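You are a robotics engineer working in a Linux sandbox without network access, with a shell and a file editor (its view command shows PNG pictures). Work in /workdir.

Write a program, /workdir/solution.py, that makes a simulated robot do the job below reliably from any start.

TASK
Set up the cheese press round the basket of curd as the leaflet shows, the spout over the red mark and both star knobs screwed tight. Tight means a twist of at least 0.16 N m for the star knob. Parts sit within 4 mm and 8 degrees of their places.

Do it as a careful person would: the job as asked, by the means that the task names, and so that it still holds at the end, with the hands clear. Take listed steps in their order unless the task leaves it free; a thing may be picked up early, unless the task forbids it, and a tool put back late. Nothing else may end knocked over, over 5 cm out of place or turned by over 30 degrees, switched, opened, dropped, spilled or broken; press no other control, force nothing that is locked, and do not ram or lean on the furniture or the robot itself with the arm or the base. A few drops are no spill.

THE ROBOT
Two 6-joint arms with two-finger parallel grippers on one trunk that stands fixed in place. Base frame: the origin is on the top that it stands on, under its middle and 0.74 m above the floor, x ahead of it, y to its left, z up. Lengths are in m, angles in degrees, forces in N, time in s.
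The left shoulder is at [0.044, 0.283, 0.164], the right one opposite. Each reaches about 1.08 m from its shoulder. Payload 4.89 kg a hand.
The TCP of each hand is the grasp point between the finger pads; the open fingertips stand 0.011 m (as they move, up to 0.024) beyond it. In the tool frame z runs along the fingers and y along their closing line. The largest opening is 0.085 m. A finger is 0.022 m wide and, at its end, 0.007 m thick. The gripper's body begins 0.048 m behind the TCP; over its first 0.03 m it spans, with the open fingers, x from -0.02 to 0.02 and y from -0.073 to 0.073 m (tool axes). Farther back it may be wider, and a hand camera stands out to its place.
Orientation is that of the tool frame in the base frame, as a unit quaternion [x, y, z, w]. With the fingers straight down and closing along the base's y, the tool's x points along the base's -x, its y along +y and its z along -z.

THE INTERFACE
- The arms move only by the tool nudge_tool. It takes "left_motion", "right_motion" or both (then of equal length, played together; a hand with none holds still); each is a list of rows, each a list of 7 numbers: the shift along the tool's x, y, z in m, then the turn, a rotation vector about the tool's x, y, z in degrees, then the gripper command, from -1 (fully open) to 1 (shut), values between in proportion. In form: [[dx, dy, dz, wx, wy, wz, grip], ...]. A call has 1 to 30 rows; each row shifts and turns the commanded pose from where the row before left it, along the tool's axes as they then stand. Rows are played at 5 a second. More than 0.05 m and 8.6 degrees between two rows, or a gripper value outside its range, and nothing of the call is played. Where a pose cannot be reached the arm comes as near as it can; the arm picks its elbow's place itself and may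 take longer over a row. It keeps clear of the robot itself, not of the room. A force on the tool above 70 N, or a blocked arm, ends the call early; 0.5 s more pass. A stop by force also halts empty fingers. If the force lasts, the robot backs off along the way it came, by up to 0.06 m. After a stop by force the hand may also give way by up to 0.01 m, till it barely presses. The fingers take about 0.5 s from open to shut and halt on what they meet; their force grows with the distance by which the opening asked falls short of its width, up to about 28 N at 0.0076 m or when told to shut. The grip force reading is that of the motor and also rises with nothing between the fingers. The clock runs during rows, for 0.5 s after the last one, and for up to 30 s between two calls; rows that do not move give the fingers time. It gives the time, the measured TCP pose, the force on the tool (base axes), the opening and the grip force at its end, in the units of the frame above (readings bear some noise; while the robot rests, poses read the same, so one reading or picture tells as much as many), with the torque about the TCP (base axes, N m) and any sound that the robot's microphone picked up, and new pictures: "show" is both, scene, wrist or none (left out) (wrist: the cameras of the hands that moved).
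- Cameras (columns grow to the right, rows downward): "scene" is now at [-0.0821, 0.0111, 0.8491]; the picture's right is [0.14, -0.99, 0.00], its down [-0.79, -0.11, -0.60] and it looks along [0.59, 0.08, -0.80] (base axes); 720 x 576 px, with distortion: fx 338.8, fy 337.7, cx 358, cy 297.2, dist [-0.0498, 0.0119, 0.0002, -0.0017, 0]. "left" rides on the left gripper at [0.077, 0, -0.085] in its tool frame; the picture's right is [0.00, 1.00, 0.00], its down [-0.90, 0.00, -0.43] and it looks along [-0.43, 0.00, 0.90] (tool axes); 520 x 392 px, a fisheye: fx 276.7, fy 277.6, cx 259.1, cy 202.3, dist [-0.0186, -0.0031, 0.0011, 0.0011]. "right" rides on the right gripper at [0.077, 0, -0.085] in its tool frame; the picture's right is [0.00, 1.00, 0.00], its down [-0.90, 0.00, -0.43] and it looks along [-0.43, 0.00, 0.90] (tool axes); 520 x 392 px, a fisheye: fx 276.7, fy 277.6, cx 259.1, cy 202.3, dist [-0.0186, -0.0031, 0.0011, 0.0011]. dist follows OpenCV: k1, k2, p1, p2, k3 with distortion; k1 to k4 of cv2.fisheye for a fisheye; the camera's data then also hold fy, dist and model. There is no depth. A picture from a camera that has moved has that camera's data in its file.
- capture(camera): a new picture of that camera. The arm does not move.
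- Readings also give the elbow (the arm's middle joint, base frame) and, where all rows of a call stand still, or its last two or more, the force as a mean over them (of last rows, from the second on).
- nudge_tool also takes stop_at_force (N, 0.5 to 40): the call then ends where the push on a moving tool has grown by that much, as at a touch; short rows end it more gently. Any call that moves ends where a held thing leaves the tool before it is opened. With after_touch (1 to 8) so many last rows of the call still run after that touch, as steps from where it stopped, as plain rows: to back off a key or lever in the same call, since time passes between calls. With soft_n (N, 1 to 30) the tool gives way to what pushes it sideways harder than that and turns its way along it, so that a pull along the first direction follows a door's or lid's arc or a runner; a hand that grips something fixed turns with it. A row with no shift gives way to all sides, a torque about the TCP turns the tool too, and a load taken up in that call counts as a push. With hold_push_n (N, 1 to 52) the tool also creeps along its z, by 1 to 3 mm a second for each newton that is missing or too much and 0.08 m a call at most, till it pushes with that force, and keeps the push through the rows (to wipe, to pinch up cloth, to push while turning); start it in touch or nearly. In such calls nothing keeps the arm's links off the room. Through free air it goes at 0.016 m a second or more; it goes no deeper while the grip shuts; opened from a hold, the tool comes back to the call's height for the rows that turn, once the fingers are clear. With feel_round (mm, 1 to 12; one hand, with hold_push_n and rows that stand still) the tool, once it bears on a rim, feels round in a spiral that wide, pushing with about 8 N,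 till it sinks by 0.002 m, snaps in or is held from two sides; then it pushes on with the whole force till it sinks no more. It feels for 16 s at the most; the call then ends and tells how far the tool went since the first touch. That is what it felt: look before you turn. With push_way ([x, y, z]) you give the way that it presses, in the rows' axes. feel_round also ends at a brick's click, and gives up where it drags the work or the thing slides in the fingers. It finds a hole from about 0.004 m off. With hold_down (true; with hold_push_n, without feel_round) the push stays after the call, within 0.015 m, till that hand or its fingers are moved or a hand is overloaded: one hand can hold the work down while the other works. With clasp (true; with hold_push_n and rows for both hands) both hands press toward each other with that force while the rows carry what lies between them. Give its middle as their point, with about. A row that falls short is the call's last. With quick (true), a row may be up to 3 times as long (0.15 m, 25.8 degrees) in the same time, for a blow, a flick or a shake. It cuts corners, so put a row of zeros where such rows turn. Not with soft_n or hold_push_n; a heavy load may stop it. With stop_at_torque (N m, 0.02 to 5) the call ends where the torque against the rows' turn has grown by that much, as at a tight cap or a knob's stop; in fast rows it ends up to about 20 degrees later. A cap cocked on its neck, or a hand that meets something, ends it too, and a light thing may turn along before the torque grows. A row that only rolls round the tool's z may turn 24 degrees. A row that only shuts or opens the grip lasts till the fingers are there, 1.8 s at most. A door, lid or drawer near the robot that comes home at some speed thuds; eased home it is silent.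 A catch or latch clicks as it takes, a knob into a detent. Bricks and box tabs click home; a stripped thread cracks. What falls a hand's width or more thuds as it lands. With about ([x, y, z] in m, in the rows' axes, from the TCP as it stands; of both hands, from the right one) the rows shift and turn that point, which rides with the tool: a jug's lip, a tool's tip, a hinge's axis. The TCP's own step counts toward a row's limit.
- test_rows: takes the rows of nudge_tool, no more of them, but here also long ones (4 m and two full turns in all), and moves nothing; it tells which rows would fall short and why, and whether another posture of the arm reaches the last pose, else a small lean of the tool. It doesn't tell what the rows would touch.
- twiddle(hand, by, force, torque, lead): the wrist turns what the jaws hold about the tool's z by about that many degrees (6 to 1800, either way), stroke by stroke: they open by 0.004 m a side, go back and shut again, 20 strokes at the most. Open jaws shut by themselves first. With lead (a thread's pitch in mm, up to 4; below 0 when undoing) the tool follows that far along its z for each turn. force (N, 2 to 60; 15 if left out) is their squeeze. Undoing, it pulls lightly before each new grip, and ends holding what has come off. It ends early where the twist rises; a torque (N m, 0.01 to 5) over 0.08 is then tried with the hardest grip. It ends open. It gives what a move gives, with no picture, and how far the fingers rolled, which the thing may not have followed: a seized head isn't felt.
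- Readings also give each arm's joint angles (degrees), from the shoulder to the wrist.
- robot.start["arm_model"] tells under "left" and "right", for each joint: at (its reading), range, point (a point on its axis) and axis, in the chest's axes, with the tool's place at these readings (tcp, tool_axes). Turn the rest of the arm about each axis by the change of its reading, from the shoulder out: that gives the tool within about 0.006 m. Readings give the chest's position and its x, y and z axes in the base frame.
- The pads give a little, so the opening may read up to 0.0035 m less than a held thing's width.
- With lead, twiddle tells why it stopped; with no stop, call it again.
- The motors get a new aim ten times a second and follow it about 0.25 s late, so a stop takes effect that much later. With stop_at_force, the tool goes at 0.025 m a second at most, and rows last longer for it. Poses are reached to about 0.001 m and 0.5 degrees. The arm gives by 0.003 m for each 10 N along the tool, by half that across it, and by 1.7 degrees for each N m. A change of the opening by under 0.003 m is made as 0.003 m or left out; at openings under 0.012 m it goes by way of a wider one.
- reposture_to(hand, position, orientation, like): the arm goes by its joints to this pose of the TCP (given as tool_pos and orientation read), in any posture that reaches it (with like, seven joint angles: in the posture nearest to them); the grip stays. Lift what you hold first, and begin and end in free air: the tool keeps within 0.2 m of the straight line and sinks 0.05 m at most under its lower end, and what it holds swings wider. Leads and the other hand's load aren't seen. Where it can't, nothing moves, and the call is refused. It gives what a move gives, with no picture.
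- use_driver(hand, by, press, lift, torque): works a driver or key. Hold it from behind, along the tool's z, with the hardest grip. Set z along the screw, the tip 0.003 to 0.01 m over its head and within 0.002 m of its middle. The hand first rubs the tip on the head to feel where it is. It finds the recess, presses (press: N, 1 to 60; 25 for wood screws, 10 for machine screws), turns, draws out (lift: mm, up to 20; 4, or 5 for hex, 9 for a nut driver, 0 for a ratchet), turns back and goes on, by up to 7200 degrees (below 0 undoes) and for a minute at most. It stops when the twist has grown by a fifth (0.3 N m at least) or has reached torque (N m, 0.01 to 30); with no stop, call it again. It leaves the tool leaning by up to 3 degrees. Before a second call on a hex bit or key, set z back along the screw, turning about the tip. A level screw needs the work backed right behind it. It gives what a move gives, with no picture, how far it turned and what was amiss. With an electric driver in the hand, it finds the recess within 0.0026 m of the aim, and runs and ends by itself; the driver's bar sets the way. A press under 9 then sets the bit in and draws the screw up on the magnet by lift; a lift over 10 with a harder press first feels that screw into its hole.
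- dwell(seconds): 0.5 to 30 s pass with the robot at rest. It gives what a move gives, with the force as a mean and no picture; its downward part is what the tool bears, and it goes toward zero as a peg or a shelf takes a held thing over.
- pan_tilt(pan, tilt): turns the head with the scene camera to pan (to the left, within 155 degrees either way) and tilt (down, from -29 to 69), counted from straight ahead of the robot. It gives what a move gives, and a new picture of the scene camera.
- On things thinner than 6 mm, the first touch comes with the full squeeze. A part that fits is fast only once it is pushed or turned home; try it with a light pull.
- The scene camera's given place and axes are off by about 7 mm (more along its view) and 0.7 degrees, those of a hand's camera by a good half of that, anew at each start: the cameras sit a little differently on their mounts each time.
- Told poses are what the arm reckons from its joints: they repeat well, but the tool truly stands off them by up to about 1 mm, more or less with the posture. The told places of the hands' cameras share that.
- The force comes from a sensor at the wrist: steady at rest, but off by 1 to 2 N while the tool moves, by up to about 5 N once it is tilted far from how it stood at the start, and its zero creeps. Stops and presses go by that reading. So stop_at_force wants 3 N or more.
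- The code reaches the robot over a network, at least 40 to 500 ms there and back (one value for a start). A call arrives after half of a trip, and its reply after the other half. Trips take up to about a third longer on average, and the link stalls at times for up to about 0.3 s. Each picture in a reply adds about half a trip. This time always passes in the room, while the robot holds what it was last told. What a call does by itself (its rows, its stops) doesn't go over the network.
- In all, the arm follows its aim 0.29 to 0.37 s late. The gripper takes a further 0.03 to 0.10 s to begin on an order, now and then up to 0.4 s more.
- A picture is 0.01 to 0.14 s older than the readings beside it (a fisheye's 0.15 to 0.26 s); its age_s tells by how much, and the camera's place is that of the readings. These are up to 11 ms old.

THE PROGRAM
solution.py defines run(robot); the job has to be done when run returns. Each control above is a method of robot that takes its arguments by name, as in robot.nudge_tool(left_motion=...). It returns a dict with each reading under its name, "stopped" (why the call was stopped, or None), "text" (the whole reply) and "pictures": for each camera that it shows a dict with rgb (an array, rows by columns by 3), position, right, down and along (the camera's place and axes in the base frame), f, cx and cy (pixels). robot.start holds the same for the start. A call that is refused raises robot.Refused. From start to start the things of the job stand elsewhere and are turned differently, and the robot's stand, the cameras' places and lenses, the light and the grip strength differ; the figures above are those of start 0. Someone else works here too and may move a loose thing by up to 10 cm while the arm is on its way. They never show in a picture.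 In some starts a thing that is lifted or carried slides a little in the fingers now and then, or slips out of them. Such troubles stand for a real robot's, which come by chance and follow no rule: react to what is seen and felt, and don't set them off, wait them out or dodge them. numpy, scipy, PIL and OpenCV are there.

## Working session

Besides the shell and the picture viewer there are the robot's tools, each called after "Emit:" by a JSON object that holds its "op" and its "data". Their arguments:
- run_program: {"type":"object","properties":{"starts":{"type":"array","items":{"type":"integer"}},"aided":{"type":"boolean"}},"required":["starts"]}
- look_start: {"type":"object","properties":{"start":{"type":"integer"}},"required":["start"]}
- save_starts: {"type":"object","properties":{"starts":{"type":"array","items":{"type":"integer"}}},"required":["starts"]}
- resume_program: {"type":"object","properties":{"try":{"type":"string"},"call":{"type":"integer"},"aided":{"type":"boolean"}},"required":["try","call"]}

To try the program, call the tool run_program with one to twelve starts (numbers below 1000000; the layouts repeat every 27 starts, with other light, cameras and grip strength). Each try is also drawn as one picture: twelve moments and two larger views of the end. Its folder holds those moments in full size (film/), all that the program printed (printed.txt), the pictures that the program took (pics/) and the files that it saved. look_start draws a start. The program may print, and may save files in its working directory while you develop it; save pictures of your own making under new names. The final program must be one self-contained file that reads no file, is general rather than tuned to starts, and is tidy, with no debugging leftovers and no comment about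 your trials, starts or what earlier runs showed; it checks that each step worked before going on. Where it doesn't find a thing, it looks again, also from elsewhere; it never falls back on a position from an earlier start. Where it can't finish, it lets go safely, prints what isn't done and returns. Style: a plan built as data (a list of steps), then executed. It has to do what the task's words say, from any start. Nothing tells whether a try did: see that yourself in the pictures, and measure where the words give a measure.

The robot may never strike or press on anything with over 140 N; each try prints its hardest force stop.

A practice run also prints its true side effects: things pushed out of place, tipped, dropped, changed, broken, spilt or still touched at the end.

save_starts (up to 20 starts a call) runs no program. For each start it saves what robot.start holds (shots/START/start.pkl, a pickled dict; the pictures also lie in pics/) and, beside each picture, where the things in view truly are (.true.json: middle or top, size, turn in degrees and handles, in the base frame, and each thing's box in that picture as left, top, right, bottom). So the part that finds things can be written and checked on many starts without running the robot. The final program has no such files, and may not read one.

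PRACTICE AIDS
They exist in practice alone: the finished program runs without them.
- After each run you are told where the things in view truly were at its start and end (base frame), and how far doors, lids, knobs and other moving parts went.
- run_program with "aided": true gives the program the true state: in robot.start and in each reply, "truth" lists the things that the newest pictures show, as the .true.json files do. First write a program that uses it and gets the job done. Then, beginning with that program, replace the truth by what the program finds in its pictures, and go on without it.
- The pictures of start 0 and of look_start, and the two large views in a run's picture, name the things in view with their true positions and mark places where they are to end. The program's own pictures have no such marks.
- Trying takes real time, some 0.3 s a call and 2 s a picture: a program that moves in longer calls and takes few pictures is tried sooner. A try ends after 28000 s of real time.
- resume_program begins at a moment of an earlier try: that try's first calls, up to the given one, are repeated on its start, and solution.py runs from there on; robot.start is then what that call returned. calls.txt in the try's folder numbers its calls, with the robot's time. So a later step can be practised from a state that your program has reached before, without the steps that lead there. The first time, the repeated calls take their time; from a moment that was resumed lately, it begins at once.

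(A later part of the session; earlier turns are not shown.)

```bash
cd /workdir; cat src/f_bench.py
```

```text
# ---------------------------------------------------------------- what stands where, and the ways between

HOVER = 0.045           # how far a hand stands back before it takes something
OVER_RODS = 0.215       # the height of a carried part's foot over the press
LOOKOUT = 0.28          # the height of a hand that looks about
BULGES = [(swing, lean, -lean, 0, 0, 0) for lean in (0, 15) for swing in (0, -15, 15)]    # detours, in joint angles
SURE = 0.65             # the quality from which a sighting is believed


@dataclass(eq=False)
class Thing:
    shape: Shape
    frame: np.ndarray

    def balls(self):
        return moved_balls(self.frame, self.shape.balls)


@dataclass
class Way:
    """How to take a loose part and put it in its place."""
    thing: Thing
    arm: Arm
    grasp: np.ndarray
    lean: float
    spin: float = 0.0
    score: float = 0.0
    taken: np.ndarray = None    # the part's frame, counted from the tool's, when the fingers closed

    @property
    def tool(self):
        return self.thing.frame @ self.grasp @ twist(turn=(self.lean, 0, 0))


def backed(tool, distance):
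    return tool @ twist((0, 0, -distance))


def balls_of(things):
    return np.vstack([NO_BALLS] + [thing.balls() for thing in things if thing])


def folded(hand):
    """The room that a parked arm takes, however it is turned."""
    return rod_of_balls(arm_base(hand), arm_base(hand) + 0.6 * UP, 0.23, 7)


def facing(hand, point, z, roll=0.0):
    """The fingers straight down over a point, the wrist rolled that far from its middle."""
    x, y = np.subtract(point[:2], arm_base(hand)[:2])
    heading = np.arctan2(y, x) + SIDE[hand] * np.arcsin(min(1.0, WRIST_OFFSET / np.hypot(x, y)))
    return pose(point[0], point[1], z, np.degrees(heading) + roll) @ DOWN


def roll_of(hand, tool):
    return wrap(yaw_of(tool @ DOWN) - yaw_of(facing(hand, tool[:2, 3], 0) @ DOWN))


def within_reach(hand, tool, least=0.0):
    """The pose, drawn toward the arm's base as far as it takes to reach it with a bent elbow, or out to least from it."""
    inward = (arm_base(hand) - tool[:3, 3]) * (1, 1, 0)
    if np.linalg.norm(inward) < least:
        return shifted(tool, inward * (1 - least / np.linalg.norm(inward)))
    for distance in np.arange(0, np.linalg.norm(inward) - 0.55, 0.006):
        nearer = shifted(tool, inward * distance / np.linalg.norm(inward))
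        joints = joints_for(hand, nearer)
        if joints is not None and joints[2] > 22:
            return nearer
    return tool


def swept(hand, poses):
    """Balls that fill the room which an arm takes at any of the poses."""
    postures = [joints for tool in poses if (joints := joints_for(hand, tool)) is not None]
    return np.vstack([whole_arm(hand, joints) for joints in postures])


def room(hand, tool, obstacles, gap=WIDE_OPEN, load=NO_BALLS):
    """The room to spare round an arm at a tool pose; below 0 where it cannot be there."""
    joints = joints_for(hand, tool)
    if joints is None:
        return -1.0
    links = arm_balls(hand, joints)
    gripper = moved_balls(tool, np.vstack([hand_balls(round(gap, 3)), load]))
    return min(room_between(links, obstacles) - 0.008, room_between(gripper, obstacles) - 0.002,
               room_between(gripper, links[:SHOULDER_BALLS]) - 0.015)


class Bench:
    """What the robot knows of its workplace."""

    def __init__(self, robot, wanted):
        self.robot = robot
        self.arms = [Arm(robot, hand) for hand in SIDE]
        self.head = Camera(robot.start["pictures"]["scene"])
        self.working = None         # the arm for which the other has made way
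        self.press = self.leaflet = self.leaflet_home = None
        self.wanted = wanted        # shape and x on the press of the parts still to be put
        self.loose = []             # parts that have been seen and are not yet on the press
        self.stack = []             # parts on the press, with frames counted from the press's
        self.clues = []             # where parts were before they went missing

    def other(self, arm):
        return self.arms[1 - self.arms.index(arm)]

    def stacked(self):
        return moved_balls(self.press.frame, balls_of(self.stack))

    def furniture(self):
        """What is in an arm's way everywhere."""
        return np.vstack([HEAD_POST, balls_of([self.press, self.leaflet])])

    def obstacles(self, but=None):
        return np.vstack([self.furniture(), self.stacked(), balls_of(thing for thing in self.loose if thing is not but)])

    def seat_of(self, shape, x):
        """A part's place in the press's frame: on a rod, or in line with the part below it."""
        middle = self.stack[-1].frame[:2, 3] if shape in (BASKET, DISC, BLOCK) and self.stack else (x, 0)
        return pose(*middle, PARTS[shape].seat)

    # ------------------------------------------------------------ moving about

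    def route(self, arm, goal, alone=False):
        """Poses that lead clear of everything to the goal, or None. Alone, the other arm does not count."""
        obstacles = np.vstack([self.obstacles(), NO_BALLS if alone else self.other(arm).balls() + (0, 0, 0, 0.015)])

        def spare(tool):
            return room(arm.hand, tool, obstacles, arm.gap, arm.load)

        start, least = arm.tool, spare(goal)
        if least < 0 or not arm.elbow_up():
            return None
        for margin, radius, height, bulge in product((0.015, 0.003), (0, 0.32), (0.0, 0.26, 0.31, 0.37, 0.45), BULGES):
            if height == 0 and (apart(start, goal) > 0.12 or any(bulge)):
                continue
            rise, drop = (within_reach(arm.hand, at_height(end, max(height, end[2, 3])), radius) for end in (start, goal))
            first, last = (joints_for(arm.hand, tool) for tool in (rise, drop))
            if first is None or last is None:
                continue
            middle = (first + last) / 2 + bulge
            across = sweep(arm.hand, first, middle) + sweep(arm.hand, middle, last)
            poses = line(start, rise, 0.03) + across + line(drop, goal, 0.03)
            needed = max(-0.5, min(margin, spare(start) - 0.003, least - 0.003))
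            lowest = min(rise[2, 3], drop[2, 3], LOOKOUT) - 0.01
            if all(tool[2, 3] > lowest for tool in across) and all(spare(tool) > needed for tool in poses):
                return in_rows(start, poses)
        return None

    def reach(self, arm, *goals):
        """Goes to the first of the goals to which there is a clear way, and tells whether there was one."""
        self.take_turn(arm)
        poses = next(filter(None, (self.route(arm, goal) for goal in goals)), None)
        if poses:
            arm.follow(poses)
        return bool(poses)

    def travel(self, arm, *goals):
        """Goes to the first of the goals to which there is a clear way, if need be after the other arm has left it."""
        if self.reach(arm, *goals):
            return
        poses = next(filter(None, (self.route(arm, goal, alone=True) for goal in goals)), None)
        if poses:
            self.park(self.other(arm), swept(arm.hand, poses))
        if not self.reach(arm, *goals):
            raise Setback(f"the {arm.hand} arm finds no clear way")

    def beat(self, arm, z):
        """Tool poses along the press and the boards beside it."""
        return [facing(arm.hand, spot, z) for spot in apply(self.press.frame, [(x, 0, 0) for x in np.arange(-0.4, 0.41, 0.05)])]

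    def take_turn(self, arm):
        """Has the other arm make way."""
        if self.working is not arm:
            beat = [within_reach(arm.hand, tool) for z in (0.05, 0.3) for tool in self.beat(arm, z)[::2]]
            if self.other(arm).elbow_up():
                self.park(self.other(arm), swept(arm.hand, beat))
            if not arm.elbow_up():
                self.park(arm, self.other(arm).balls())
            self.working = arm

    def park(self, arm, busy):
        """Folds an arm up high, away from the balls busy and from where the leaflet stands or has to go."""
        base, spots = arm_base(arm.hand), []
        now = np.degrees(np.arctan2(*(arm.tool[:3, 3] - base)[1::-1]))
        stands = np.vstack([self.furniture(), balls_of([self.leaflet_home])])
        for swing, radius, z in product(range(-100, 101, 10), (0.3, 0.4), (0.45, 0.6)):
            tool = facing(arm.hand, apply(pose(*base, now + swing), (radius, 0, 0)), z)
            joints = joints_for(arm.hand, tool)
            if joints is not None and abs(joints[0]) < 75:
                clear = min(room_between(whole_arm(arm.hand, joints), busy) / 0.15,
                            room(arm.hand, tool, stands) / 0.025, 1.0)
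                spots.append((clear - 0.001 * abs(swing) - 0.1 * (z - radius), tool))
        for _, tool in sorted(spots, key=lambda spot: -spot[0]):
            if poses := self.route(arm, tool):
                return arm.follow(poses)
            if not arm.elbow_up() and self.may_refold(arm, tool) and arm.refold(tool):
                return

    def may_refold(self, arm, goal):
        """Whether an arm meets nothing while its joints turn evenly to the elbow-up posture for the goal."""
        obstacles = np.vstack([self.obstacles(), self.other(arm).balls()])
        return all(room_between(whole_arm(arm.hand, joints), obstacles) > 0
                   for joints in np.linspace(arm.joints, joints_for(arm.hand, goal), 40))

    def lookouts(self, arm, point, z=LOOKOUT, rolls=(0, 45, -45, 90, -90)):
        """Poses from which a hand's camera sees a point: over it, else nearer to the press."""
        return [within_reach(arm.hand, facing(arm.hand, (1 - share) * point[:2] + share * self.press.frame[:2, 3], z, roll))
                for share in (0, 0.25, 0.5, 0.75) for roll in rolls]

    # ------------------------------------------------------------ choosing a hand and a grasp

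    def best_way(self, shape, x, alone=False):
        """The roomiest way to bring a loose part to x on the press, or None. Alone, the other parts do not count."""
        part, target = PARTS[shape], self.press.frame @ self.seat_of(shape, x)
        rods = moved_balls(self.press.frame, PRESS.balls[PRESS.balls[:, 2] > 0.05]) if part.entry < ROD_TOP else NO_BALLS
        round_seat = np.vstack([HEAD_POST, balls_of([self.leaflet]), rods])

        @lru_cache(maxsize=None)
        def at_seat(hand, rounded):
            tool = target @ np.reshape(rounded, (4, 4))
            spare = min(room(hand, raised(tool, lift), round_seat, part.opening) for lift in (0, OVER_RODS - part.seat))
            return min(spare, 0.02) - 2e-5 * abs(roll_of(hand, tool) - part.roll) * (spare > 0)

        ways = []
        for thing, arm in product((thing for thing in self.loose if thing.shape is shape), self.arms):
            round_thing = np.vstack([self.furniture() if alone else self.obstacles(but=thing), folded(self.other(arm).hand)])
            for grasp in part.grasps:
                for lean in part.leans:
                    way = Way(thing, arm, grasp, lean)
                    spare = min(room(arm.hand, backed(way.tool, back), round_thing, part.opening) for back in (0, HOVER))
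                    if spare > 0:
                        seat, way.spin = max((at_seat(arm.hand, tuple((pose(yaw=spin) @ grasp).round(5).flat)), spin)
                                             for spin in part.spins)
                        way.score = (min(spare, 0.02) + seat - 0.001 * tilt_of(way.tool @ DOWN) - 1e-5 * abs(roll_of(arm.hand, way.tool))
                                     + 0.015 * (arm is self.working and not alone))
                        if seat > 0:
                            ways.append(way)
                        break
        return max(ways, key=lambda way: way.score, default=None)

    # ------------------------------------------------------------ keeping track of things

    def head_view(self, reply=None):
        picture = (reply or self.robot.capture(camera="scene"))["pictures"]["scene"]
        return View(self.head, picture, np.vstack([arm.balls() for arm in self.arms]))

    def seek_press(self, view, play=STANDING):
        """The press near where it was, and turned much as it was: the pan may hide its mark."""
        frame = at_height(upright(find(view, PRESS, self.press.frame[:2, 3], 0.13, play)[0].frame), TABLE_TOP)
        return frame @ pose(yaw=180 * (frame[:3, 0] @ self.press.frame[:3, 0] < 0))

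    def refit_press(self, views, newest=None):
        """Measures the press anew, for it may have been nudged."""
        def fitted(frame, views):
            on_press = moved_balls(frame, balls_of(self.stack + [newest]))
            return fit(PRESS, frame, views, 0.005, screens=np.vstack([on_press, self.leaflet.balls()]))

        seen = fitted(self.press.frame, views)
        if seen.quality < 0.5:
            seen = fitted(self.seek_press(views[-1]), views[-1:])
        if seen.quality < 0.5:
            raise Setback("the press is not to be seen")
        self.press.frame = at_height(upright(seen.frame), TABLE_TOP)

    def missing(self):
        return Counter(shape for shape, _ in self.wanted) - Counter(thing.shape for thing in self.loose)

    def lose(self, thing):
        self.loose.remove(thing)
        self.clues.append(thing.frame[:3, 3])

    def note(self, view, middle, radius):
        """Strikes off the loose parts that are gone, and looks round a point for those that are missing."""
        for thing in list(self.loose):
            seen = fit(thing.shape, thing.frame, [view], 0.008, screens=self.obstacles(but=thing))
            if seen.shown > 0.7 and (seen.quality < 0.5 or apart(seen.frame, thing.frame) > 0.015):
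                self.lose(thing)
        found = [(seen.quality, Thing(shape, upright(seen.frame))) for shape in self.missing()
                 for seen in find(view, shape, middle, radius) if seen.quality > SURE and seen.shown > 0.6 and seen.whole]
        for _, new in sorted(found, key=lambda item: -item[0]):
            if new.shape in self.missing() and room_between(new.balls(), self.obstacles()) > -0.008:
                self.loose.append(new)
```

```bash
cd /workdir; cat src/g_steps.py
```

```text
# ---------------------------------------------------------------- finding things

HEAD_TURNS = ((0, 55), (-35, 50), (35, 50), (0, 68), (-70, 55), (70, 55))


def find_press(bench):
    """Finds the press and the leaflet with the head camera, then measures them with a hand's."""
    for turn in (None,) + HEAD_TURNS:
        view = bench.head_view(bench.robot.pan_tilt(pan=turn[0], tilt=turn[1]) if turn else None)
        press = find(view, PRESS, (0.45, 0), 0.65, UNCALIBRATED)[0]
        leaflet = find(view, LEAFLET, press.frame[:2, 3], 0.5, UNCALIBRATED, 8)[0]
        if press.quality > SURE and leaflet.quality > 0.56:
            break
    else:
        raise Setback("the press and its leaflet are not to be seen")
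    bench.press = Thing(PRESS, at_height(upright(press.frame), TABLE_TOP))
    bench.leaflet = bench.leaflet_home = Thing(LEAFLET, at_height(upright(leaflet.frame), TABLE_TOP))

    def ease(arm):
        fixed = np.vstack([HEAD_POST, bench.leaflet.balls(), folded(bench.other(arm).hand)])
        return sum(room(arm.hand, tool, fixed, 0.04) > 0 for tool in bench.beat(arm, 0.1))

    calibrate(bench, max(bench.arms, key=ease))
    fit(PRESS, bench.press.frame, [view], 0.025, FIXED, calibrate=True)
    bench.leaflet.frame = at_height(upright(fit(LEAFLET, bench.leaflet.frame, [view], 0.025).frame), TABLE_TOP)


def calibrate(bench, arm):
    """Finds out how a hand's camera sits on its mount, from pictures of the press taken from all round."""
    if arm.calibrated:
        return
    views = []
    for x, z, roll in ((0, 0.27, 0), (0, 0.27, -90), (0.06, 0.35, -90), (0, 0.35, 0), (-0.06, 0.35, 90), (0, 0.27, 90)):
        goals = [within_reach(arm.hand, facing(arm.hand, apply(bench.press.frame, (x, y, 0)), z, roll)) for y in (0, -0.05)]
        if bench.reach(arm, *goals):
            views.append(arm.look())
    if len(views) < 3:
        raise Setback(f"the {arm.hand} hand cannot look at the press")
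    arm.camera.mount = np.eye(4)
    seen = fit(PRESS, bench.seek_press(views[0], UNCALIBRATED), views, 0.012, calibrate=True,
               screens=np.vstack([bench.stacked(), bench.leaflet.balls()]))
    if seen.quality < 0.55:
        raise Setback(f"the {arm.hand} hand does not see the press clearly")
    bench.press.frame, arm.calibrated = at_height(upright(seen.frame), TABLE_TOP), True


def find_parts(bench, shape=None):
    """Looks for the missing parts, or one of a shape: where they were last, beside the press, then all round it."""
    spots = bench.clues[::-1] + list(apply(bench.press.frame, [
        (x, y, 0) for y in (0, 0.12, -0.12) for x in (-0.27, 0.27, -0.42, 0.42, 0)]))
    bench.clues = []
    for spot, rolls in product(spots, ((0, 45, -45), (90, -90, 135, -135))):
        if not bench.missing() or any(thing.shape is shape for thing in bench.loose):
            return
        for arm in sorted(bench.arms, key=lambda arm: arm is not bench.working):
            goals = [goal for goal in bench.lookouts(arm, spot, rolls=rolls) if np.hypot(*(goal[:2, 3] - spot[:2])) < 0.2]
            if any(room(arm.hand, goal, bench.furniture()) > 0 for goal in goals):
                calibrate(bench, arm)
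                if bench.reach(arm, *goals):
                    bench.note(arm.look(), spot, 0.21)
                    break
    if bench.missing() and not any(thing.shape is shape for thing in bench.loose):
        raise Setback("no " + ", no ".join(shape.name for shape in bench.missing()) + " is to be seen")


# ---------------------------------------------------------------- the leaflet

PINCH_OPENING = 0.05
PULLS = 3       # in so many pulls at most the leaflet is slid from one stand to another


def next_pull(bench, start, goal):
    """The arm, its pose in the leaflet's frame, and the stand nearest to the goal that one pull reaches; or None."""
    stands = [start] + line(start, goal, 0.04)
    around = [np.vstack([HEAD_POST, balls_of([bench.press] + bench.loose), bench.stacked(), Thing(LEAFLET, stand).balls()])
              for stand in stands]
    pulls = []
    for arm, x, pitch, flip in product(bench.arms, np.arange(-0.18, 0.19, 0.06), (0, -30, 30, -45, 45), (0, 180)):
        grasp = twist(LEAFLET_RIDGE + (x, 0, 0), (-30, 0, 0)) @ pose(yaw=flip) @ DOWN @ twist((0, 0, 0.002), (0, pitch, 0))
        spares = list(takewhile(lambda spare: spare > 0, (
            min(room(arm.hand, backed(stand @ grasp, back), balls, PINCH_OPENING) for back in (0, HOVER))
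            for stand, balls in zip(stands, around))))
        if len(spares) > 1:
            ease = min(*spares, 0.01) - 0.02 * abs(x) - 1e-4 * abs(pitch) + 0.01 * (arm is bench.working)
            pulls.append((len(spares) + ease, arm, grasp, stands[len(spares) - 1]))
    return max(pulls, key=lambda pull: pull[0])[1:] if pulls else None


def can_slide(bench, start, goal):
    for _ in range(PULLS):
        pull = next_pull(bench, start, goal)
        if pull is None:
            break
        start = pull[2]
        if apart(start, goal) < 0.001:
            return True
    return False


def measure_leaflet(bench, arm):
    """Measures the leaflet anew; if it is not where it was, the arm makes way for the head to seek it."""
    seen = fit(LEAFLET, bench.leaflet.frame, [bench.head_view(), arm.look()], 0.015)
    if seen.quality < 0.45:
        bench.park(arm, np.vstack([bench.leaflet.balls(), bench.other(arm).balls()]))
        seen = find(bench.head_view(), LEAFLET, bench.leaflet.frame[:2, 3], 0.3, count=8)[0]
    if seen.quality < 0.45:
        raise Setback("the leaflet is not to be seen")
    bench.leaflet = Thing(LEAFLET, at_height(upright(seen.frame), TABLE_TOP))


def pull_leaflet(bench, arm, grasp, goal):
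    """Pinches the leaflet by its top edge and slides it over the table."""
    arm.jaws(PINCH_OPENING)
    bench.travel(arm, backed(bench.leaflet.frame @ grasp, HOVER))
    measure_leaflet(bench, arm)
    bench.travel(arm, backed(bench.leaflet.frame @ grasp, HOVER))
    try:
        if arm.feel(bench.leaflet.frame @ grasp, step=0.005):
            raise Setback("the fingers met the leaflet's edge")
        arm.jaws(0)
        if not 0.0005 < arm.gap < 0.012:
            raise Setback("the fingers missed the leaflet")
        arm.feel(goal @ grasp, force=10, step=0.005)
        bench.leaflet = Thing(LEAFLET, at_height(upright(arm.tool @ inverse(grasp)), TABLE_TOP))
    finally:
        arm.jaws(PINCH_OPENING)
        arm.move(backed(arm.tool, HOVER))
    measure_leaflet(bench, arm)


def slide_leaflet(bench, goal):
    for pulls in range(PULLS + 2):
        if apart(bench.leaflet.frame, goal) < 0.02 and abs(wrap(yaw_of(bench.leaflet.frame) - yaw_of(goal))) < 8:
            return
        pull = pulls <= PULLS and next_pull(bench, bench.leaflet.frame, goal)
        if not pull:
            raise Setback("the leaflet cannot be brought to where it should stand")
        pull_leaflet(bench, *pull)


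def make_room(bench):
    """Slides the leaflet toward the robot's middle, if it keeps an arm from a part or from its place."""
    def ease(leaflet):
        now, bench.leaflet = bench.leaflet, leaflet
        ways = [bench.best_way(shape, x, alone=True) for shape, x in bench.wanted if shape not in bench.missing()]
        bench.leaflet = now
        return min((way.score if way else -1 for way in ways), default=0)

    if ease(bench.leaflet) > -1:
        return
    start = bench.leaflet.frame
    inward = np.sign(inverse(start)[0, 3])
    others = np.vstack([HEAD_POST, balls_of([bench.press] + bench.loose)])
    stands = []
    for distance in np.arange(0.04, 0.45, 0.04):
        leaflet = Thing(LEAFLET, start @ pose(inward * distance))
        if room_between(leaflet.balls(), others) < 0.01 or abs(inverse(leaflet.frame)[0, 3]) > max(0.1, abs(inverse(start)[0, 3])):
            break
        stands.append((ease(leaflet) - 0.02 * distance, leaflet.frame))
    goals = (frame for score, frame in sorted(stands, key=lambda stand: -stand[0])
             if score > -1 and can_slide(bench, start, frame) and can_slide(bench, frame, start))
    goal = next(goals, None)
    if goal is not None:
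        slide_leaflet(bench, goal)


def return_leaflet(bench):
    if bench.leaflet:
        slide_leaflet(bench, bench.leaflet_home.frame)


# ---------------------------------------------------------------- taking a part

def choose(bench, shape, x):
    find_parts(bench, shape)
    way = bench.best_way(shape, x)
    if way is None:
        make_room(bench)
        way = bench.best_way(shape, x)
    if way is None:
        for thing in [thing for thing in bench.loose if thing.shape is shape]:
            bench.lose(thing)
        raise Setback(f"the {shape.name} cannot be reached")
    return way


def measure(bench, thing, views, error):
    """Measures a loose part anew, and makes sure that it still stands where it stood."""
    screens, guess = bench.obstacles(but=thing), thing.frame
    shape, enough = (CLOSE_UP[thing.shape], 0.35) if error < 0.005 else (thing.shape, 0.55)
    if len(views) > 1:
        ray = apply(guess, (0, 0, thing.shape.rims[0][0, 2])) - views[0].frame[:3, 3]
        guesses = [shifted(guess, ray * (rest - guess[2, 3]) / ray[2]) for rest in shape.rests]
        guess = max((fit(shape, guess, views, error, STANDING, screens) for guess in guesses), key=lambda seen: seen.quality).frame
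        free = fit(shape, guess, views, error, ANY_HEIGHT, screens).frame
        guess = free if abs(free[2, 3] - guess[2, 3]) > 0.003 else guess
    seen = fit(shape, guess, views, error, STANDING, screens)
    if seen.quality < enough or apart(seen.frame, guess) > 1.5 * error or not (seen.whole or error < 0.01):
        bench.lose(thing)
        raise Setback(f"the {thing.shape.name} is not where it was")
    thing.frame = at_height(upright(seen.frame), guess[2, 3])


def take(bench, way):
    """Comes down on a part, looking on the way, and lifts it."""
    arm, thing, part = way.arm, way.thing, PARTS[way.thing.shape]
    arm.jaws(part.opening)
    bench.travel(arm, *(within_reach(arm.hand, raised(way.tool, lift)) for lift in (0.15, 0.11, 0.2)),
                 *bench.lookouts(arm, thing.frame[:3, 3]))
    views = [arm.look()]
    bench.note(views[0], thing.frame[:3, 3], 0.14)
    if thing not in bench.loose:
        raise Setback(f"the {thing.shape.name} is not where it was")
    measure(bench, thing, views, 0.01)
    bench.travel(arm, backed(way.tool, HOVER))
    measure(bench, thing, views + [arm.look()], 0.006)
    arm.move(backed(way.tool, HOVER - 0.01))
    try:
        if arm.feel(way.tool, step=0.004) or np.linalg.norm(arm.tool[:3, 3] - way.tool[:3, 3]) > 0.004:
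            raise Setback(f"the fingers did not get down to the {thing.shape.name}")
        measure(bench, thing, [arm.look()], 0.002)
        arm.jaws(0)
        if abs(arm.gap - part.width) > 0.0025:
            raise Setback(f"the fingers did not close well on the {thing.shape.name}")
    except Setback:
        arm.jaws(part.opening)
        arm.move(backed(arm.tool, HOVER))
        raise
    along = apply(inverse(arm.tool), way.tool[:3, 3]) * (1, 0, 1)
    way.taken = twist(along) @ inverse(way.grasp)
    arm.held = Thing(thing.shape, way.taken)
    bench.loose.remove(thing)
    arm.move(backed(arm.tool, HOVER), 0.008)


def put_back(bench, way):
    """Stands what a hand still holds where it was taken from."""
    arm, part = way.arm, PARTS[way.thing.shape]
    if arm.gap > part.width / 2:
        tool = way.thing.frame @ twist(turn=turn_between(way.thing.frame, way.tool @ arm.held.frame)) @ inverse(arm.held.frame)
        bench.travel(arm, backed(tool, HOVER))
        arm.feel(backed(tool, -0.003))
        arm.jaws(part.opening)
        bench.loose.append(way.thing)
    else:
        bench.clues += [way.thing.frame[:3, 3], arm.tool[:3, 3]]
    arm.held = None
    arm.move(backed(arm.tool, HOVER))


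# ---------------------------------------------------------------- putting a part in its place

def sight_in(bench, way, views):
    """Measures the press, and how the part sits in the fingers: as it was taken, slid down, or tipped."""
    arm, part = way.arm, PARTS[way.thing.shape]
    if arm.gap < part.width / 2:
        raise Setback(f"the {part.shape.name} slipped out of the fingers")

    def fitted(guess, play, error=0.002):
        return fit(CLOSE_UP[part.shape], guess, views[-1:], error, play, pivot=arm.tool)

    taken = arm.tool @ way.taken
    seen = max((fitted(raised(taken, -drop), SLIDING) for drop in (0, 0.004, 0.008, 0.012)), key=lambda seen: seen.quality)
    if abs(seen.frame[2, 3] - taken[2, 3]) < 0.0018:
        seen = fitted(taken, GRIPPED)
    if part.wide and (tipped := fitted(seen.frame, TIPPING, 0.006)).quality > seen.quality + 0.06:
        seen = tipped
    if seen.quality < 0.3:
        raise Setback(f"the {part.shape.name} is not to be seen in the fingers")
    arm.held.frame = inverse(arm.tool) @ seen.frame
    views[-1].screens = np.vstack([views[-1].screens, moved_balls(arm.tool, arm.load) + (0, 0, 0, 0.003)])
    bench.refit_press(views)


def misses(part):
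    """Where to try a part that does not go in: rings round the place where it should."""
    return [(0.0, 0.0)] * 2 + [part.slack * reach * np.array([np.cos(angle), np.sin(angle)])
                               for reach, count in ((1.3, 6), (2.6, 10)) for angle in np.arange(count) * 2 * np.pi / count]


def insert(bench, way, x):
    """Carries the held part over its place and lowers it by feel till it sits there."""
    arm, part = way.arm, PARTS[way.thing.shape]

    def tool_for(z, miss=(0, 0), spin=0):
        seat = bench.seat_of(part.shape, x) @ pose(*miss, 0, way.spin + spin)
        return at_height(bench.press.frame @ seat, z) @ inverse(arm.held.frame)

    def foot():
        return (arm.tool @ arm.held.frame)[2, 3]

    side = -90 * np.sign(roll_of(arm.hand, tool_for(OVER_RODS)))
    bench.travel(arm, *(tool_for(OVER_RODS + 0.02, spin=spin) for spin in (side, side / 2, 0)), tool_for(OVER_RODS))
    views = [arm.look()]
    sight_in(bench, way, views)
    bench.travel(arm, tool_for(OVER_RODS))
    try:
        for miss in misses(part):
            if arm.feel(tool_for(part.entry + 0.008), force=6, step=0.005):
                raise Setback(f"the {part.shape.name} met something over its place")
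            sight_in(bench, way, views + [arm.look()])
            arm.settle(tool_for(part.entry + 0.004, miss), 0.6 * part.slack)
            arm.feel(tool_for(part.seat - part.overtravel, miss))
            if part.seat + 0.002 < foot() < part.entry - 0.005:
                arm.feel(tool_for(part.seat - part.overtravel, miss), force=8)
            if abs(foot() - part.seat) < part.leeway and (part.shape is not KNOB or start_thread(arm)):
                return
            views = []
            arm.move(raised(arm.tool, max(part.entry + 0.008 - foot(), 0.002)), 0.005)
        raise Setback(f"the {part.shape.name} does not go in")
    except Setback:
        arm.move(raised(arm.tool, OVER_RODS - foot()), 0.01)
        raise


def start_thread(arm):
    """Turns a knob that bears on its rod under a light push, and tells whether it then holds against a pull."""
    knob, roll = upright(arm.tool @ arm.held.frame), roll_of(arm.hand, arm.tool)
    turned = [knob @ pose(yaw=-angle) @ inverse(arm.held.frame) for angle in np.arange(8, roll + 160, 8)]
    arm.play(turned, hold_push_n=4)
    arm.rest()
    height = arm.tool[2, 3]
    if arm.feel(raised(arm.tool, 0.007), force=5, step=0.001) and arm.tool[2, 3] < height + 0.0055:
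        arm.move(at_height(arm.tool, height + 0.001))
        return True
    arm.move(raised(arm.tool, 0.004))
    arm.follow([at_height(tool, arm.tool[2, 3]) for tool in turned[::-1]])
    return False


def check_seat(bench, arm, part, expected):
    """Looks whether a part sits where it was put, and gives its frame on the press."""
    for turn in (0, 60, -60):
        if turn and not bench.reach(arm, raised(arm.tool @ pose(yaw=turn), 0.02)):
            continue
        view = arm.look()
        bench.refit_press([view], Thing(part.shape, expected))
        seen = fit(part.seated, bench.press.frame @ expected, [view], 0.003, screens=bench.press.balls())
        frame = upright(inverse(bench.press.frame) @ seen.frame)
        askew = len(part.spins) < 3 and abs(wrap(yaw_of(frame) - yaw_of(expected))) > 5
        if seen.quality > 0.5 and seen.whole and apart(frame, expected) < 0.0035 and not askew:
            return frame
    bench.loose.append(Thing(part.shape, bench.press.frame @ (frame if seen.quality > 0.5 else expected)))
    raise Setback(f"the {part.shape.name} does not sit in its place")


def put(bench, shape, x):
    """Takes a part of that shape and puts it at x on the press."""
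    way = choose(bench, shape, x)
    arm, part = way.arm, PARTS[shape]
    calibrate(bench, arm)
    try:
        take(bench, way)
        insert(bench, way, x)
    except Setback:
        if arm.held:
            put_back(bench, way)
        raise
    seat = bench.seat_of(shape, x) @ pose(yaw=way.spin)
    arm.held = None
    arm.jaws(part.opening)
    arm.move(at_height(arm.tool, max(arm.tool[2, 3] + 0.04, 0.235)), 0.012)
    bench.stack.append(Thing(shape, seat if shape is KNOB else check_seat(bench, arm, part, seat)))
    bench.wanted.remove((shape, x))


# ---------------------------------------------------------------- the star knobs

THREAD_LEAD = 1.5       # mm a turn
SNUG = 0.07             # N m, at which a knob has come down on its collar
TIGHT = 0.24            # N m, well over the 0.16 asked for
KNOB_TRAVEL = 0.009


def straddle(bench, x):
    """Brings open fingers down beside two flats of the knob on a rod."""
    knob = next(thing for thing in bench.stack if thing.shape is KNOB and thing.frame[0, 3] * x > 0)
    part = PARTS[KNOB]

    def grasps(arm):
        return sorted((bench.press.frame @ knob.frame @ grasp for grasp in part.grasps), key=lambda tool: abs(roll_of(arm.hand, tool)))

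    arm = max(bench.arms, key=lambda arm: (room(arm.hand, grasps(arm)[0], bench.leaflet.balls()) > 0, arm is bench.working))
    calibrate(bench, arm)
    arm.jaws(part.opening)
    bench.travel(arm, *(backed(tool, HOVER) for tool in grasps(arm)))
    view = arm.look()
    bench.refit_press([view])
    seen = max((fit(CLOSE_UP[KNOB], bench.press.frame @ pose(x, 0, knob.frame[2, 3], yaw), [view], 0.004) for yaw in KNOB.turns),
               key=lambda seen: seen.quality)
    if seen.quality > 0.45:
        knob.frame = upright(inverse(bench.press.frame) @ seen.frame)
    arm.move(backed(grasps(arm)[0], HOVER - 0.01))
    if arm.feel(backed(grasps(arm)[0], -0.001), step=0.004):
        arm.move(backed(arm.tool, HOVER))
        raise Setback("the fingers met the star knob's top")
    return arm, knob


def screw_down(bench, x):
    """Runs a knob down its rod till the twist rises."""
    arm, knob = straddle(bench, x)
    for _ in range(5):
        arm.read(bench.robot.twiddle(hand=arm.hand, by=900, lead=THREAD_LEAD, torque=SNUG, force=10))
        if arm.reply["stopped"]:
            break
    reason = arm.reply["stopped"]
    knob.frame = at_height(knob.frame, max(arm.tool[2, 3] - PARTS[KNOB].grasps[0][2, 3], ROD_TOP - KNOB_TRAVEL))
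    arm.jaws(PARTS[KNOB].opening)
    arm.move(backed(arm.tool, HOVER))
    if "twist" not in (reason or ""):
        raise Setback(f"the star knob did not run down ({reason or 'its twist did not rise'})")


def tighten(bench, x):
    """Turns a knob in small steps till the wrist feels that it is tight."""
    arm, _ = straddle(bench, x)
    arm.rest()
    zero = arm.moment[2]
    arm.jaws(0)
    gripped = abs(arm.gap - PARTS[KNOB].width) < 0.004
    for _ in range(40 * gripped):
        arm.rest()
        if arm.moment[2] - zero > TIGHT:
            break
        arm.play([arm.tool @ pose(yaw=2)])
    twisted = arm.moment[2] - zero
    arm.jaws(PARTS[KNOB].opening)
    arm.move(backed(arm.tool, HOVER))
    if not gripped or twisted < TIGHT:
        raise Setback("the star knob is not tight")


def withdraw(bench):
    """Takes the hand that worked last away from the press."""
    if bench.working and not bench.working.held:
        bench.park(bench.working, np.vstack([bench.press.balls(), bench.other(bench.working).balls()]))


# ---------------------------------------------------------------- the plan

@dataclass
class Step:
    aim: str
    action: object
    arguments: tuple = ()
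    tries: int = 3
    always: bool = False    # tidying up, which is done even when the job cannot be finished


PLAN = [
    Step("find the press", find_press),
    Step("find the parts", find_parts),
    Step("make room for the arms", make_room),
    Step("whey pan into the recess, its spout over the red mark", put, (PAN, 0), 10),
    Step("curd basket onto the pan", put, (BASKET, 0), 10),
    Step("pressing disc into the basket", put, (DISC, 0), 10),
    Step("pressing block over the disc's peg", put, (BLOCK, 0), 10),
    Step("cross bar over both rods", put, (BAR, 0), 10),
    *(Step(f"{nth} thrust collar onto its rod", put, (COLLAR, x), 10) for nth, x in zip(("first", "second"), RODS)),
    *(Step(f"{nth} star knob onto its rod", put, (KNOB, x), 10) for nth, x in zip(("first", "second"), RODS)),
    *(Step(f"{nth} star knob screwed down", screw_down, (x,)) for nth, x in zip(("first", "second"), RODS)),
    *(Step(f"{nth} star knob tight", tighten, (x,)) for nth, x in zip(("first", "second"), RODS)),
    Step("leaflet back in its place", return_leaflet, always=True),
    Step("hands clear", withdraw, always=True),
]


def carry_out(bench, step):
    """Tries a step till it has worked, and tells whether it did."""
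    for _ in range(step.tries):
        try:
            step.action(bench, *step.arguments)
            return True
        except (Setback, bench.robot.Refused) as setback:
            print(f"{step.aim}: {setback}")
    return False


def run(robot):
    bench = Bench(robot, [step.arguments for step in PLAN if step.action is put])
    undone = []
    for step in PLAN:
        if (undone and not step.always) or not carry_out(bench, step):
            undone.append(step.aim)
    print("Not done: " + "; ".join(undone) if undone else "The press is set up.")
```

```bash
cd /workdir/dev; cat debug.py quick.py ed.py st.py seg.py drops.py; ls; ls ../runs | tail -30
```

```text
# ======== DEBUG
import pickle as _pk, time as _tm, functools as _ft, traceback as _tb
np.set_printoptions(legacy='1.25',precision=4,suppress=True,linewidth=200)
_G={'t':0,'n':0,'bench':None}
def _d(F): return '(%.4f,%.4f,%.4f,y%.1f,t%.1f)'%(*F[:3,3],yaw_of(F),min(tilt_of(F),180-tilt_of(F)))
_LF=open('log.txt','a')
def _log(*a):
    _LF.write(' '.join(map(str,('[%d %.0f]'%(_G['n'],_G['t']),)+a))+'\n'); _LF.flush()
_print=print
def print(*a,**k): _log('!!',*a); _print('[%d %.0f]'%(_G['n'],_G['t']),*a,flush=True)
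_fit=fit; _find=find; _depth=[0]
def find(view,shape,*a,**k):
    _depth[0]+=1
    try: r=_find(view,shape,*a,**k)
    finally: _depth[0]-=1
    _log('    find',shape.name,[_d(s.frame)+'q%.2f s%.2f'%(s.quality,s.shown) for s in r[:3] if s.quality>.45]); return r
def fit(shape,guess,views,error,*a,**k):
    r=_fit(shape,guess,views,error,*a,**k)
    if not _depth[0]:
        _log('    fit',shape.name,len(views),_d(r.frame),'d',np.round((r.frame-guess)[:3,3]*1000,1),'q%.2f s%.2f'%(r.quality,r.shown),'' if r.whole else 'NOSPOUT',
             ('mount',np.round(views[0].camera.mount[:3,3]*1000,1),np.round(turn_between(np.eye(4),views[0].camera.mount),2)) if k.get('calibrate') else '')
        _pk.dump(dict(n=_G['n'],shape=shape.name,guess=guess,frame=r.frame,error=error,a=a,k=k,views=[getattr(v,'id',None) for v in views],mount=views[0].camera.mount,q=r.quality),open('fits.pkl','ab'))
    return r
_vi=View.__init__; _vn=[0]
def _vinit(self,camera,picture,screens=NO_BALLS):
    _vi(self,camera,picture,screens); self.id=_vn[0]; _vn[0]+=1
    p={k:v for k,v in picture.items() if k!='rgb'}; p['jpg']=cv2.imencode('.png',picture['rgb'])[1]
    _pk.dump(dict(id=self.id,n=_G['n'],picture=p,screens=screens),open('views.pkl','ab'))
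View.__init__=_vinit
_note=Bench.note
def _n(self,*a):
    _depth[0]+=1
    try: _note(self,*a)
    finally: _depth[0]-=1
    _log('   loose',' '.join('%s(%.0f,%.0f,%.0f)'%(t.shape.name.split()[-1],*t.frame[:3,3]*1000) for t in self.loose))
Bench.note=_n
class _R:
    def __init__(s,r): s._r=r; s.start=r.start; s.Refused=r.Refused
    def __getattr__(s,name):
        def f(**k):
            r=getattr(s._r,name)(**k); _G['n']+=1; _G['t']=r.get('time',_G['t'])
            h=k.get('hand') or ('left' if 'left_motion' in k else 'right' if 'right_motion' in k else None)
            rows=k.get(f'{h}_motion')
            _pk.dump((_G['n'],name,k,{a:b for a,b in r.items() if a not in('pictures',)}),open('calls.pkl','ab'))
            if h and (r['stopped'] or r.get('heard') or name!='nudge_tool' or 'stop_at_force' in k or 'hold_push_n' in k or (len(rows) in(1,3) and 'show' not in k and rows[0][:6]==rows[-1][:6] and max(map(abs,rows[0][:6]))<1e-9)):
                _log('  ',h[0],name[:5],len(rows or []),{a:b for a,b in k.items() if a in('stop_at_force','hold_push_n','by')} or '',r[h+'_tool_pos'],'F',r[h+'_wrist_force'],'Mz',r[h+'_moment'][2],'gap',r[h+'_finger_gap'],('TOUCH' if 'changed by as much' in (r['stopped'] or '') else r['stopped'] or ''),r.get('heard',''),r.get('fingers rolled',''))
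            if r.get('truth') and r.get('pictures'):
                for t in [t for t in r['truth'] if 'shirt' not in t['name'] and 'tub' not in t['name']]:
                    key=(t['name'],tuple(t['centre']),t.get('tilt'))
                    if key not in _G.setdefault('seen',set()): _G['seen'].add(key); _log('      T',t['name'],t['centre'],t.get('yaw'),t.get('tilt'),t.get('foot_top_z'))
            return r
        return f
def _wrap(name):
    fn=globals()[name]
    @_ft.wraps(fn)
    def g(*a,**k):
        _log('>',name,*[(f'{x.arm.hand} {x.thing.shape.name} {_d(x.tool)} lean {x.lean} spin {x.spin} score {x.score:.3f}' if isinstance(x,Way) else x.hand if isinstance(x,Arm) else _d(x) if isinstance(x,np.ndarray) else x.aim if isinstance(x,Step) else '') for x in a[1:]])
        return fn(*a,**k)
    globals()[name]=g
for _x in ('carry_out','take','insert','put_back','slide_leaflet','check_seat','start_thread'): _wrap(_x)
_co=carry_out
def carry_out(bench,step):
    _G['bench']=bench
    _pk.dump(dict(n=_G['n'],aim=step.aim,mounts=[a.camera.mount for a in bench.arms]+[bench.head.mount],cal=[a.calibrated for a in bench.arms],working=bench.working and bench.working.hand,
        things={k:(lambda v:[(t.shape.name,t.frame) for t in v] if isinstance(v,list) else v and (v.shape.name,v.frame))(getattr(bench,k)) for k in('press','leaflet','leaflet_home','loose','stack')}),open('states.pkl','ab'))
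    return _co(bench,step)
_mv=Arm.move; _st=Arm.settle; _in=[0]
def _m(self,goal,*a):
    b=(self.tool-goal)[:3,3]*1000; _mv(self,goal,*a)
    if _in[0]: _log('      settle',np.round(b,1),'->',np.round((self.tool-goal)[:3,3]*1000,1),np.round(turn_between(goal,self.tool),2))
def _s(self,*a,**k):
    _in[0]=1
    try: _st(self,*a,**k)
    finally: _in[0]=0
Arm.move=_m; Arm.settle=_s
_park=Bench.park
def _p(self,arm,busy):
    _park(self,arm,busy); _log('   parked',arm.hand,_d(arm.tool),arm.joints)
Bench.park=_p
_run=run
def run(robot):
    t0=_tm.time()
    try: _run(_R(robot))
    except Exception: _tb.print_exc(file=__import__('sys').stdout)
    print('real %.0f cpu %.0f'%(_tm.time()-t0,_tm.process_time()))


# ======== QUICK (no screwing, short search)
PLAN[:]=[s for s in PLAN if s.action not in (screw_down,tighten,return_leaflet)]
_fp=find_parts; _nf=[0]
def find_parts(bench,shape=None):
    if _nf[0]>=1: raise Setback('gave up')
    try: _fp(bench,shape)
    except Setback: _nf[0]+=1; raise
def sub(p,*pairs):
    p='/workdir/'+p; s=open(p).read()
    for a,b in pairs:
        assert a in s,(p,a)
        s=s.replace(a,b)
    open(p,'w').write(s)
def between(p,a,b,new):
    p='/workdir/'+p; s=open(p).read(); i=s.index(a); j=s.index(b,i) if b else len(s)
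    open(p,'w').write(s[:i]+new+s[j:])
exec(open('rv.py').read().split("if __name__")[0])
class Rb:
    class Refused(Exception): pass
def bench_at(R,n):
    C={c[0]:c for c in loadall(R.dir+'/calls.pkl')}; S=[s for s in loadall(R.dir+'/states.pkl') if s['n']<=n][-1]
    rb=Rb(); rb.start=dict(C[n][3]); rb.start['pictures']=start(0)['pictures']
    b=Bench(rb,[st.arguments for st in PLAN if st.action is put])
    for k,v in S['things'].items(): setattr(b,k,[Thing(SH[a],f) for a,f in v] if isinstance(v,list) else v and Thing(SH[v[0]],v[1]))
    return b
import re,sys
# seg.py RUN.START from to [regex]
r,s=sys.argv[1].split('.'); a,b=map(int,sys.argv[2:4]); pat=sys.argv[4] if len(sys.argv)>4 else '.'
for l in open('/workdir/runs/%03d_start%s/log.txt'%(int(r),s)):
    m=re.match(r'\[(\d+) ',l)
    if m and a<=int(m[1])<=b and re.search(pat,l): print(re.sub(' +',' ',l.rstrip()).replace("'stop_at_force': ",'')[:int(sys.argv[5]) if len(sys.argv)>5 else 150])
exec(open('rv.py').read().split("if __name__")[0])
import re
for d in sorted(sum((glob.glob('/workdir/runs/%03d_start*'%int(a)) for a in sys.argv[1:]),[])):
    C=loadall(d+'/calls.pkl'); L=open(d+'/log.txt').read()
    takes=[(int(m[1]),m[2],m[3]) for m in re.finditer(r'\[(\d+) \d+\] > take (\w+) (\w+ \w+)',L)]
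    for i,(n,name,k,r) in enumerate(C):
        if 'left the tool' in (r['stopped'] or ''):
            _,h,part=[t for t in takes if t[0]<n][-1]
            j=max(j for j in range(i) if C[j][1]=='nudge_tool' and C[j][2].get(h+'_motion',[[0]*7])[0][6]==1 and C[j-1][2].get(h+'_motion',[[0]*7])[0][6]<1)
            p0=np.array(C[j][3][h+'_tool_pos']); p=np.array(r[h+'_tool_pos'])
            before=min([t for c in C[:j][::-1] for t in c[3].get('truth') or [] if t['name']==part][:4],key=lambda t:np.linalg.norm(t['centre']-p0))
            others=[t['centre'] for c in C[:j] for t in c[3].get('truth') or [] if t['name']==part and np.linalg.norm(np.subtract(t['centre'],before['centre']))>.03] if part in('thrust collar','star knob') else []
            after=next((t for c in C[i+1:] for t in c[3].get('truth') or [] if t['name']==part and not any(np.linalg.norm(np.subtract(t['centre'],o))<.004 for o in others[-3:])),None)
            print(d.split('/')[-1],n,part,'dt %.1f'%(r['time']-C[j][3]['time']),'tool moved',(p-p0).round(3),'->',after and (np.subtract(after['centre'],before['centre']).round(3),'tilt',after['tilt'],after['foot_top_z']))
P19.pkl
a.txt
ba.py
cam.py
d1.py
d2.py
d3.py
d4.py
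debug.py
drops.py
e1.py
e10.py
e11.py
e12.py
e13.py
e2.py
e3.py
e4.py
e5.py
e6.py
e7.py
e8.py
e9.py
ed.py
kin.py
lib0.py
lib1.py
m1.py
meas.py
mock.py
p1.py
p2.py
quick.py
rv.py
seg.py
show.py
st.py
t1.py
t10.py
t2.py
t3.py
t4.py
t5.py
t6.py
t7.py
t8.py
t9.py
u1.py
u2.py
u3.py
u4.py
v0.py
v1.py
v2.py
v3.py
v4.py
v5.py
w1.py
w2.py
w3.py
w4.py
z1.py
z10.py
z2.py
z3.py
z4.py
z5.py
z6.py
z7.py
z8.py
z9.py
021_start0
021_start1
021_start2
021_start25
021_start3
021_start4
022_start0
022_start1
022_start11
022_start12
022_start2
022_start25
022_start4
022_start5
022_start6
022_start7
022_start8
022_start9
023_start34
023_start37
023_start40
023_start41
023_start42
023_start43
023_start44
023_start46
023_start47
023_start49
023_start51
023_start53
```

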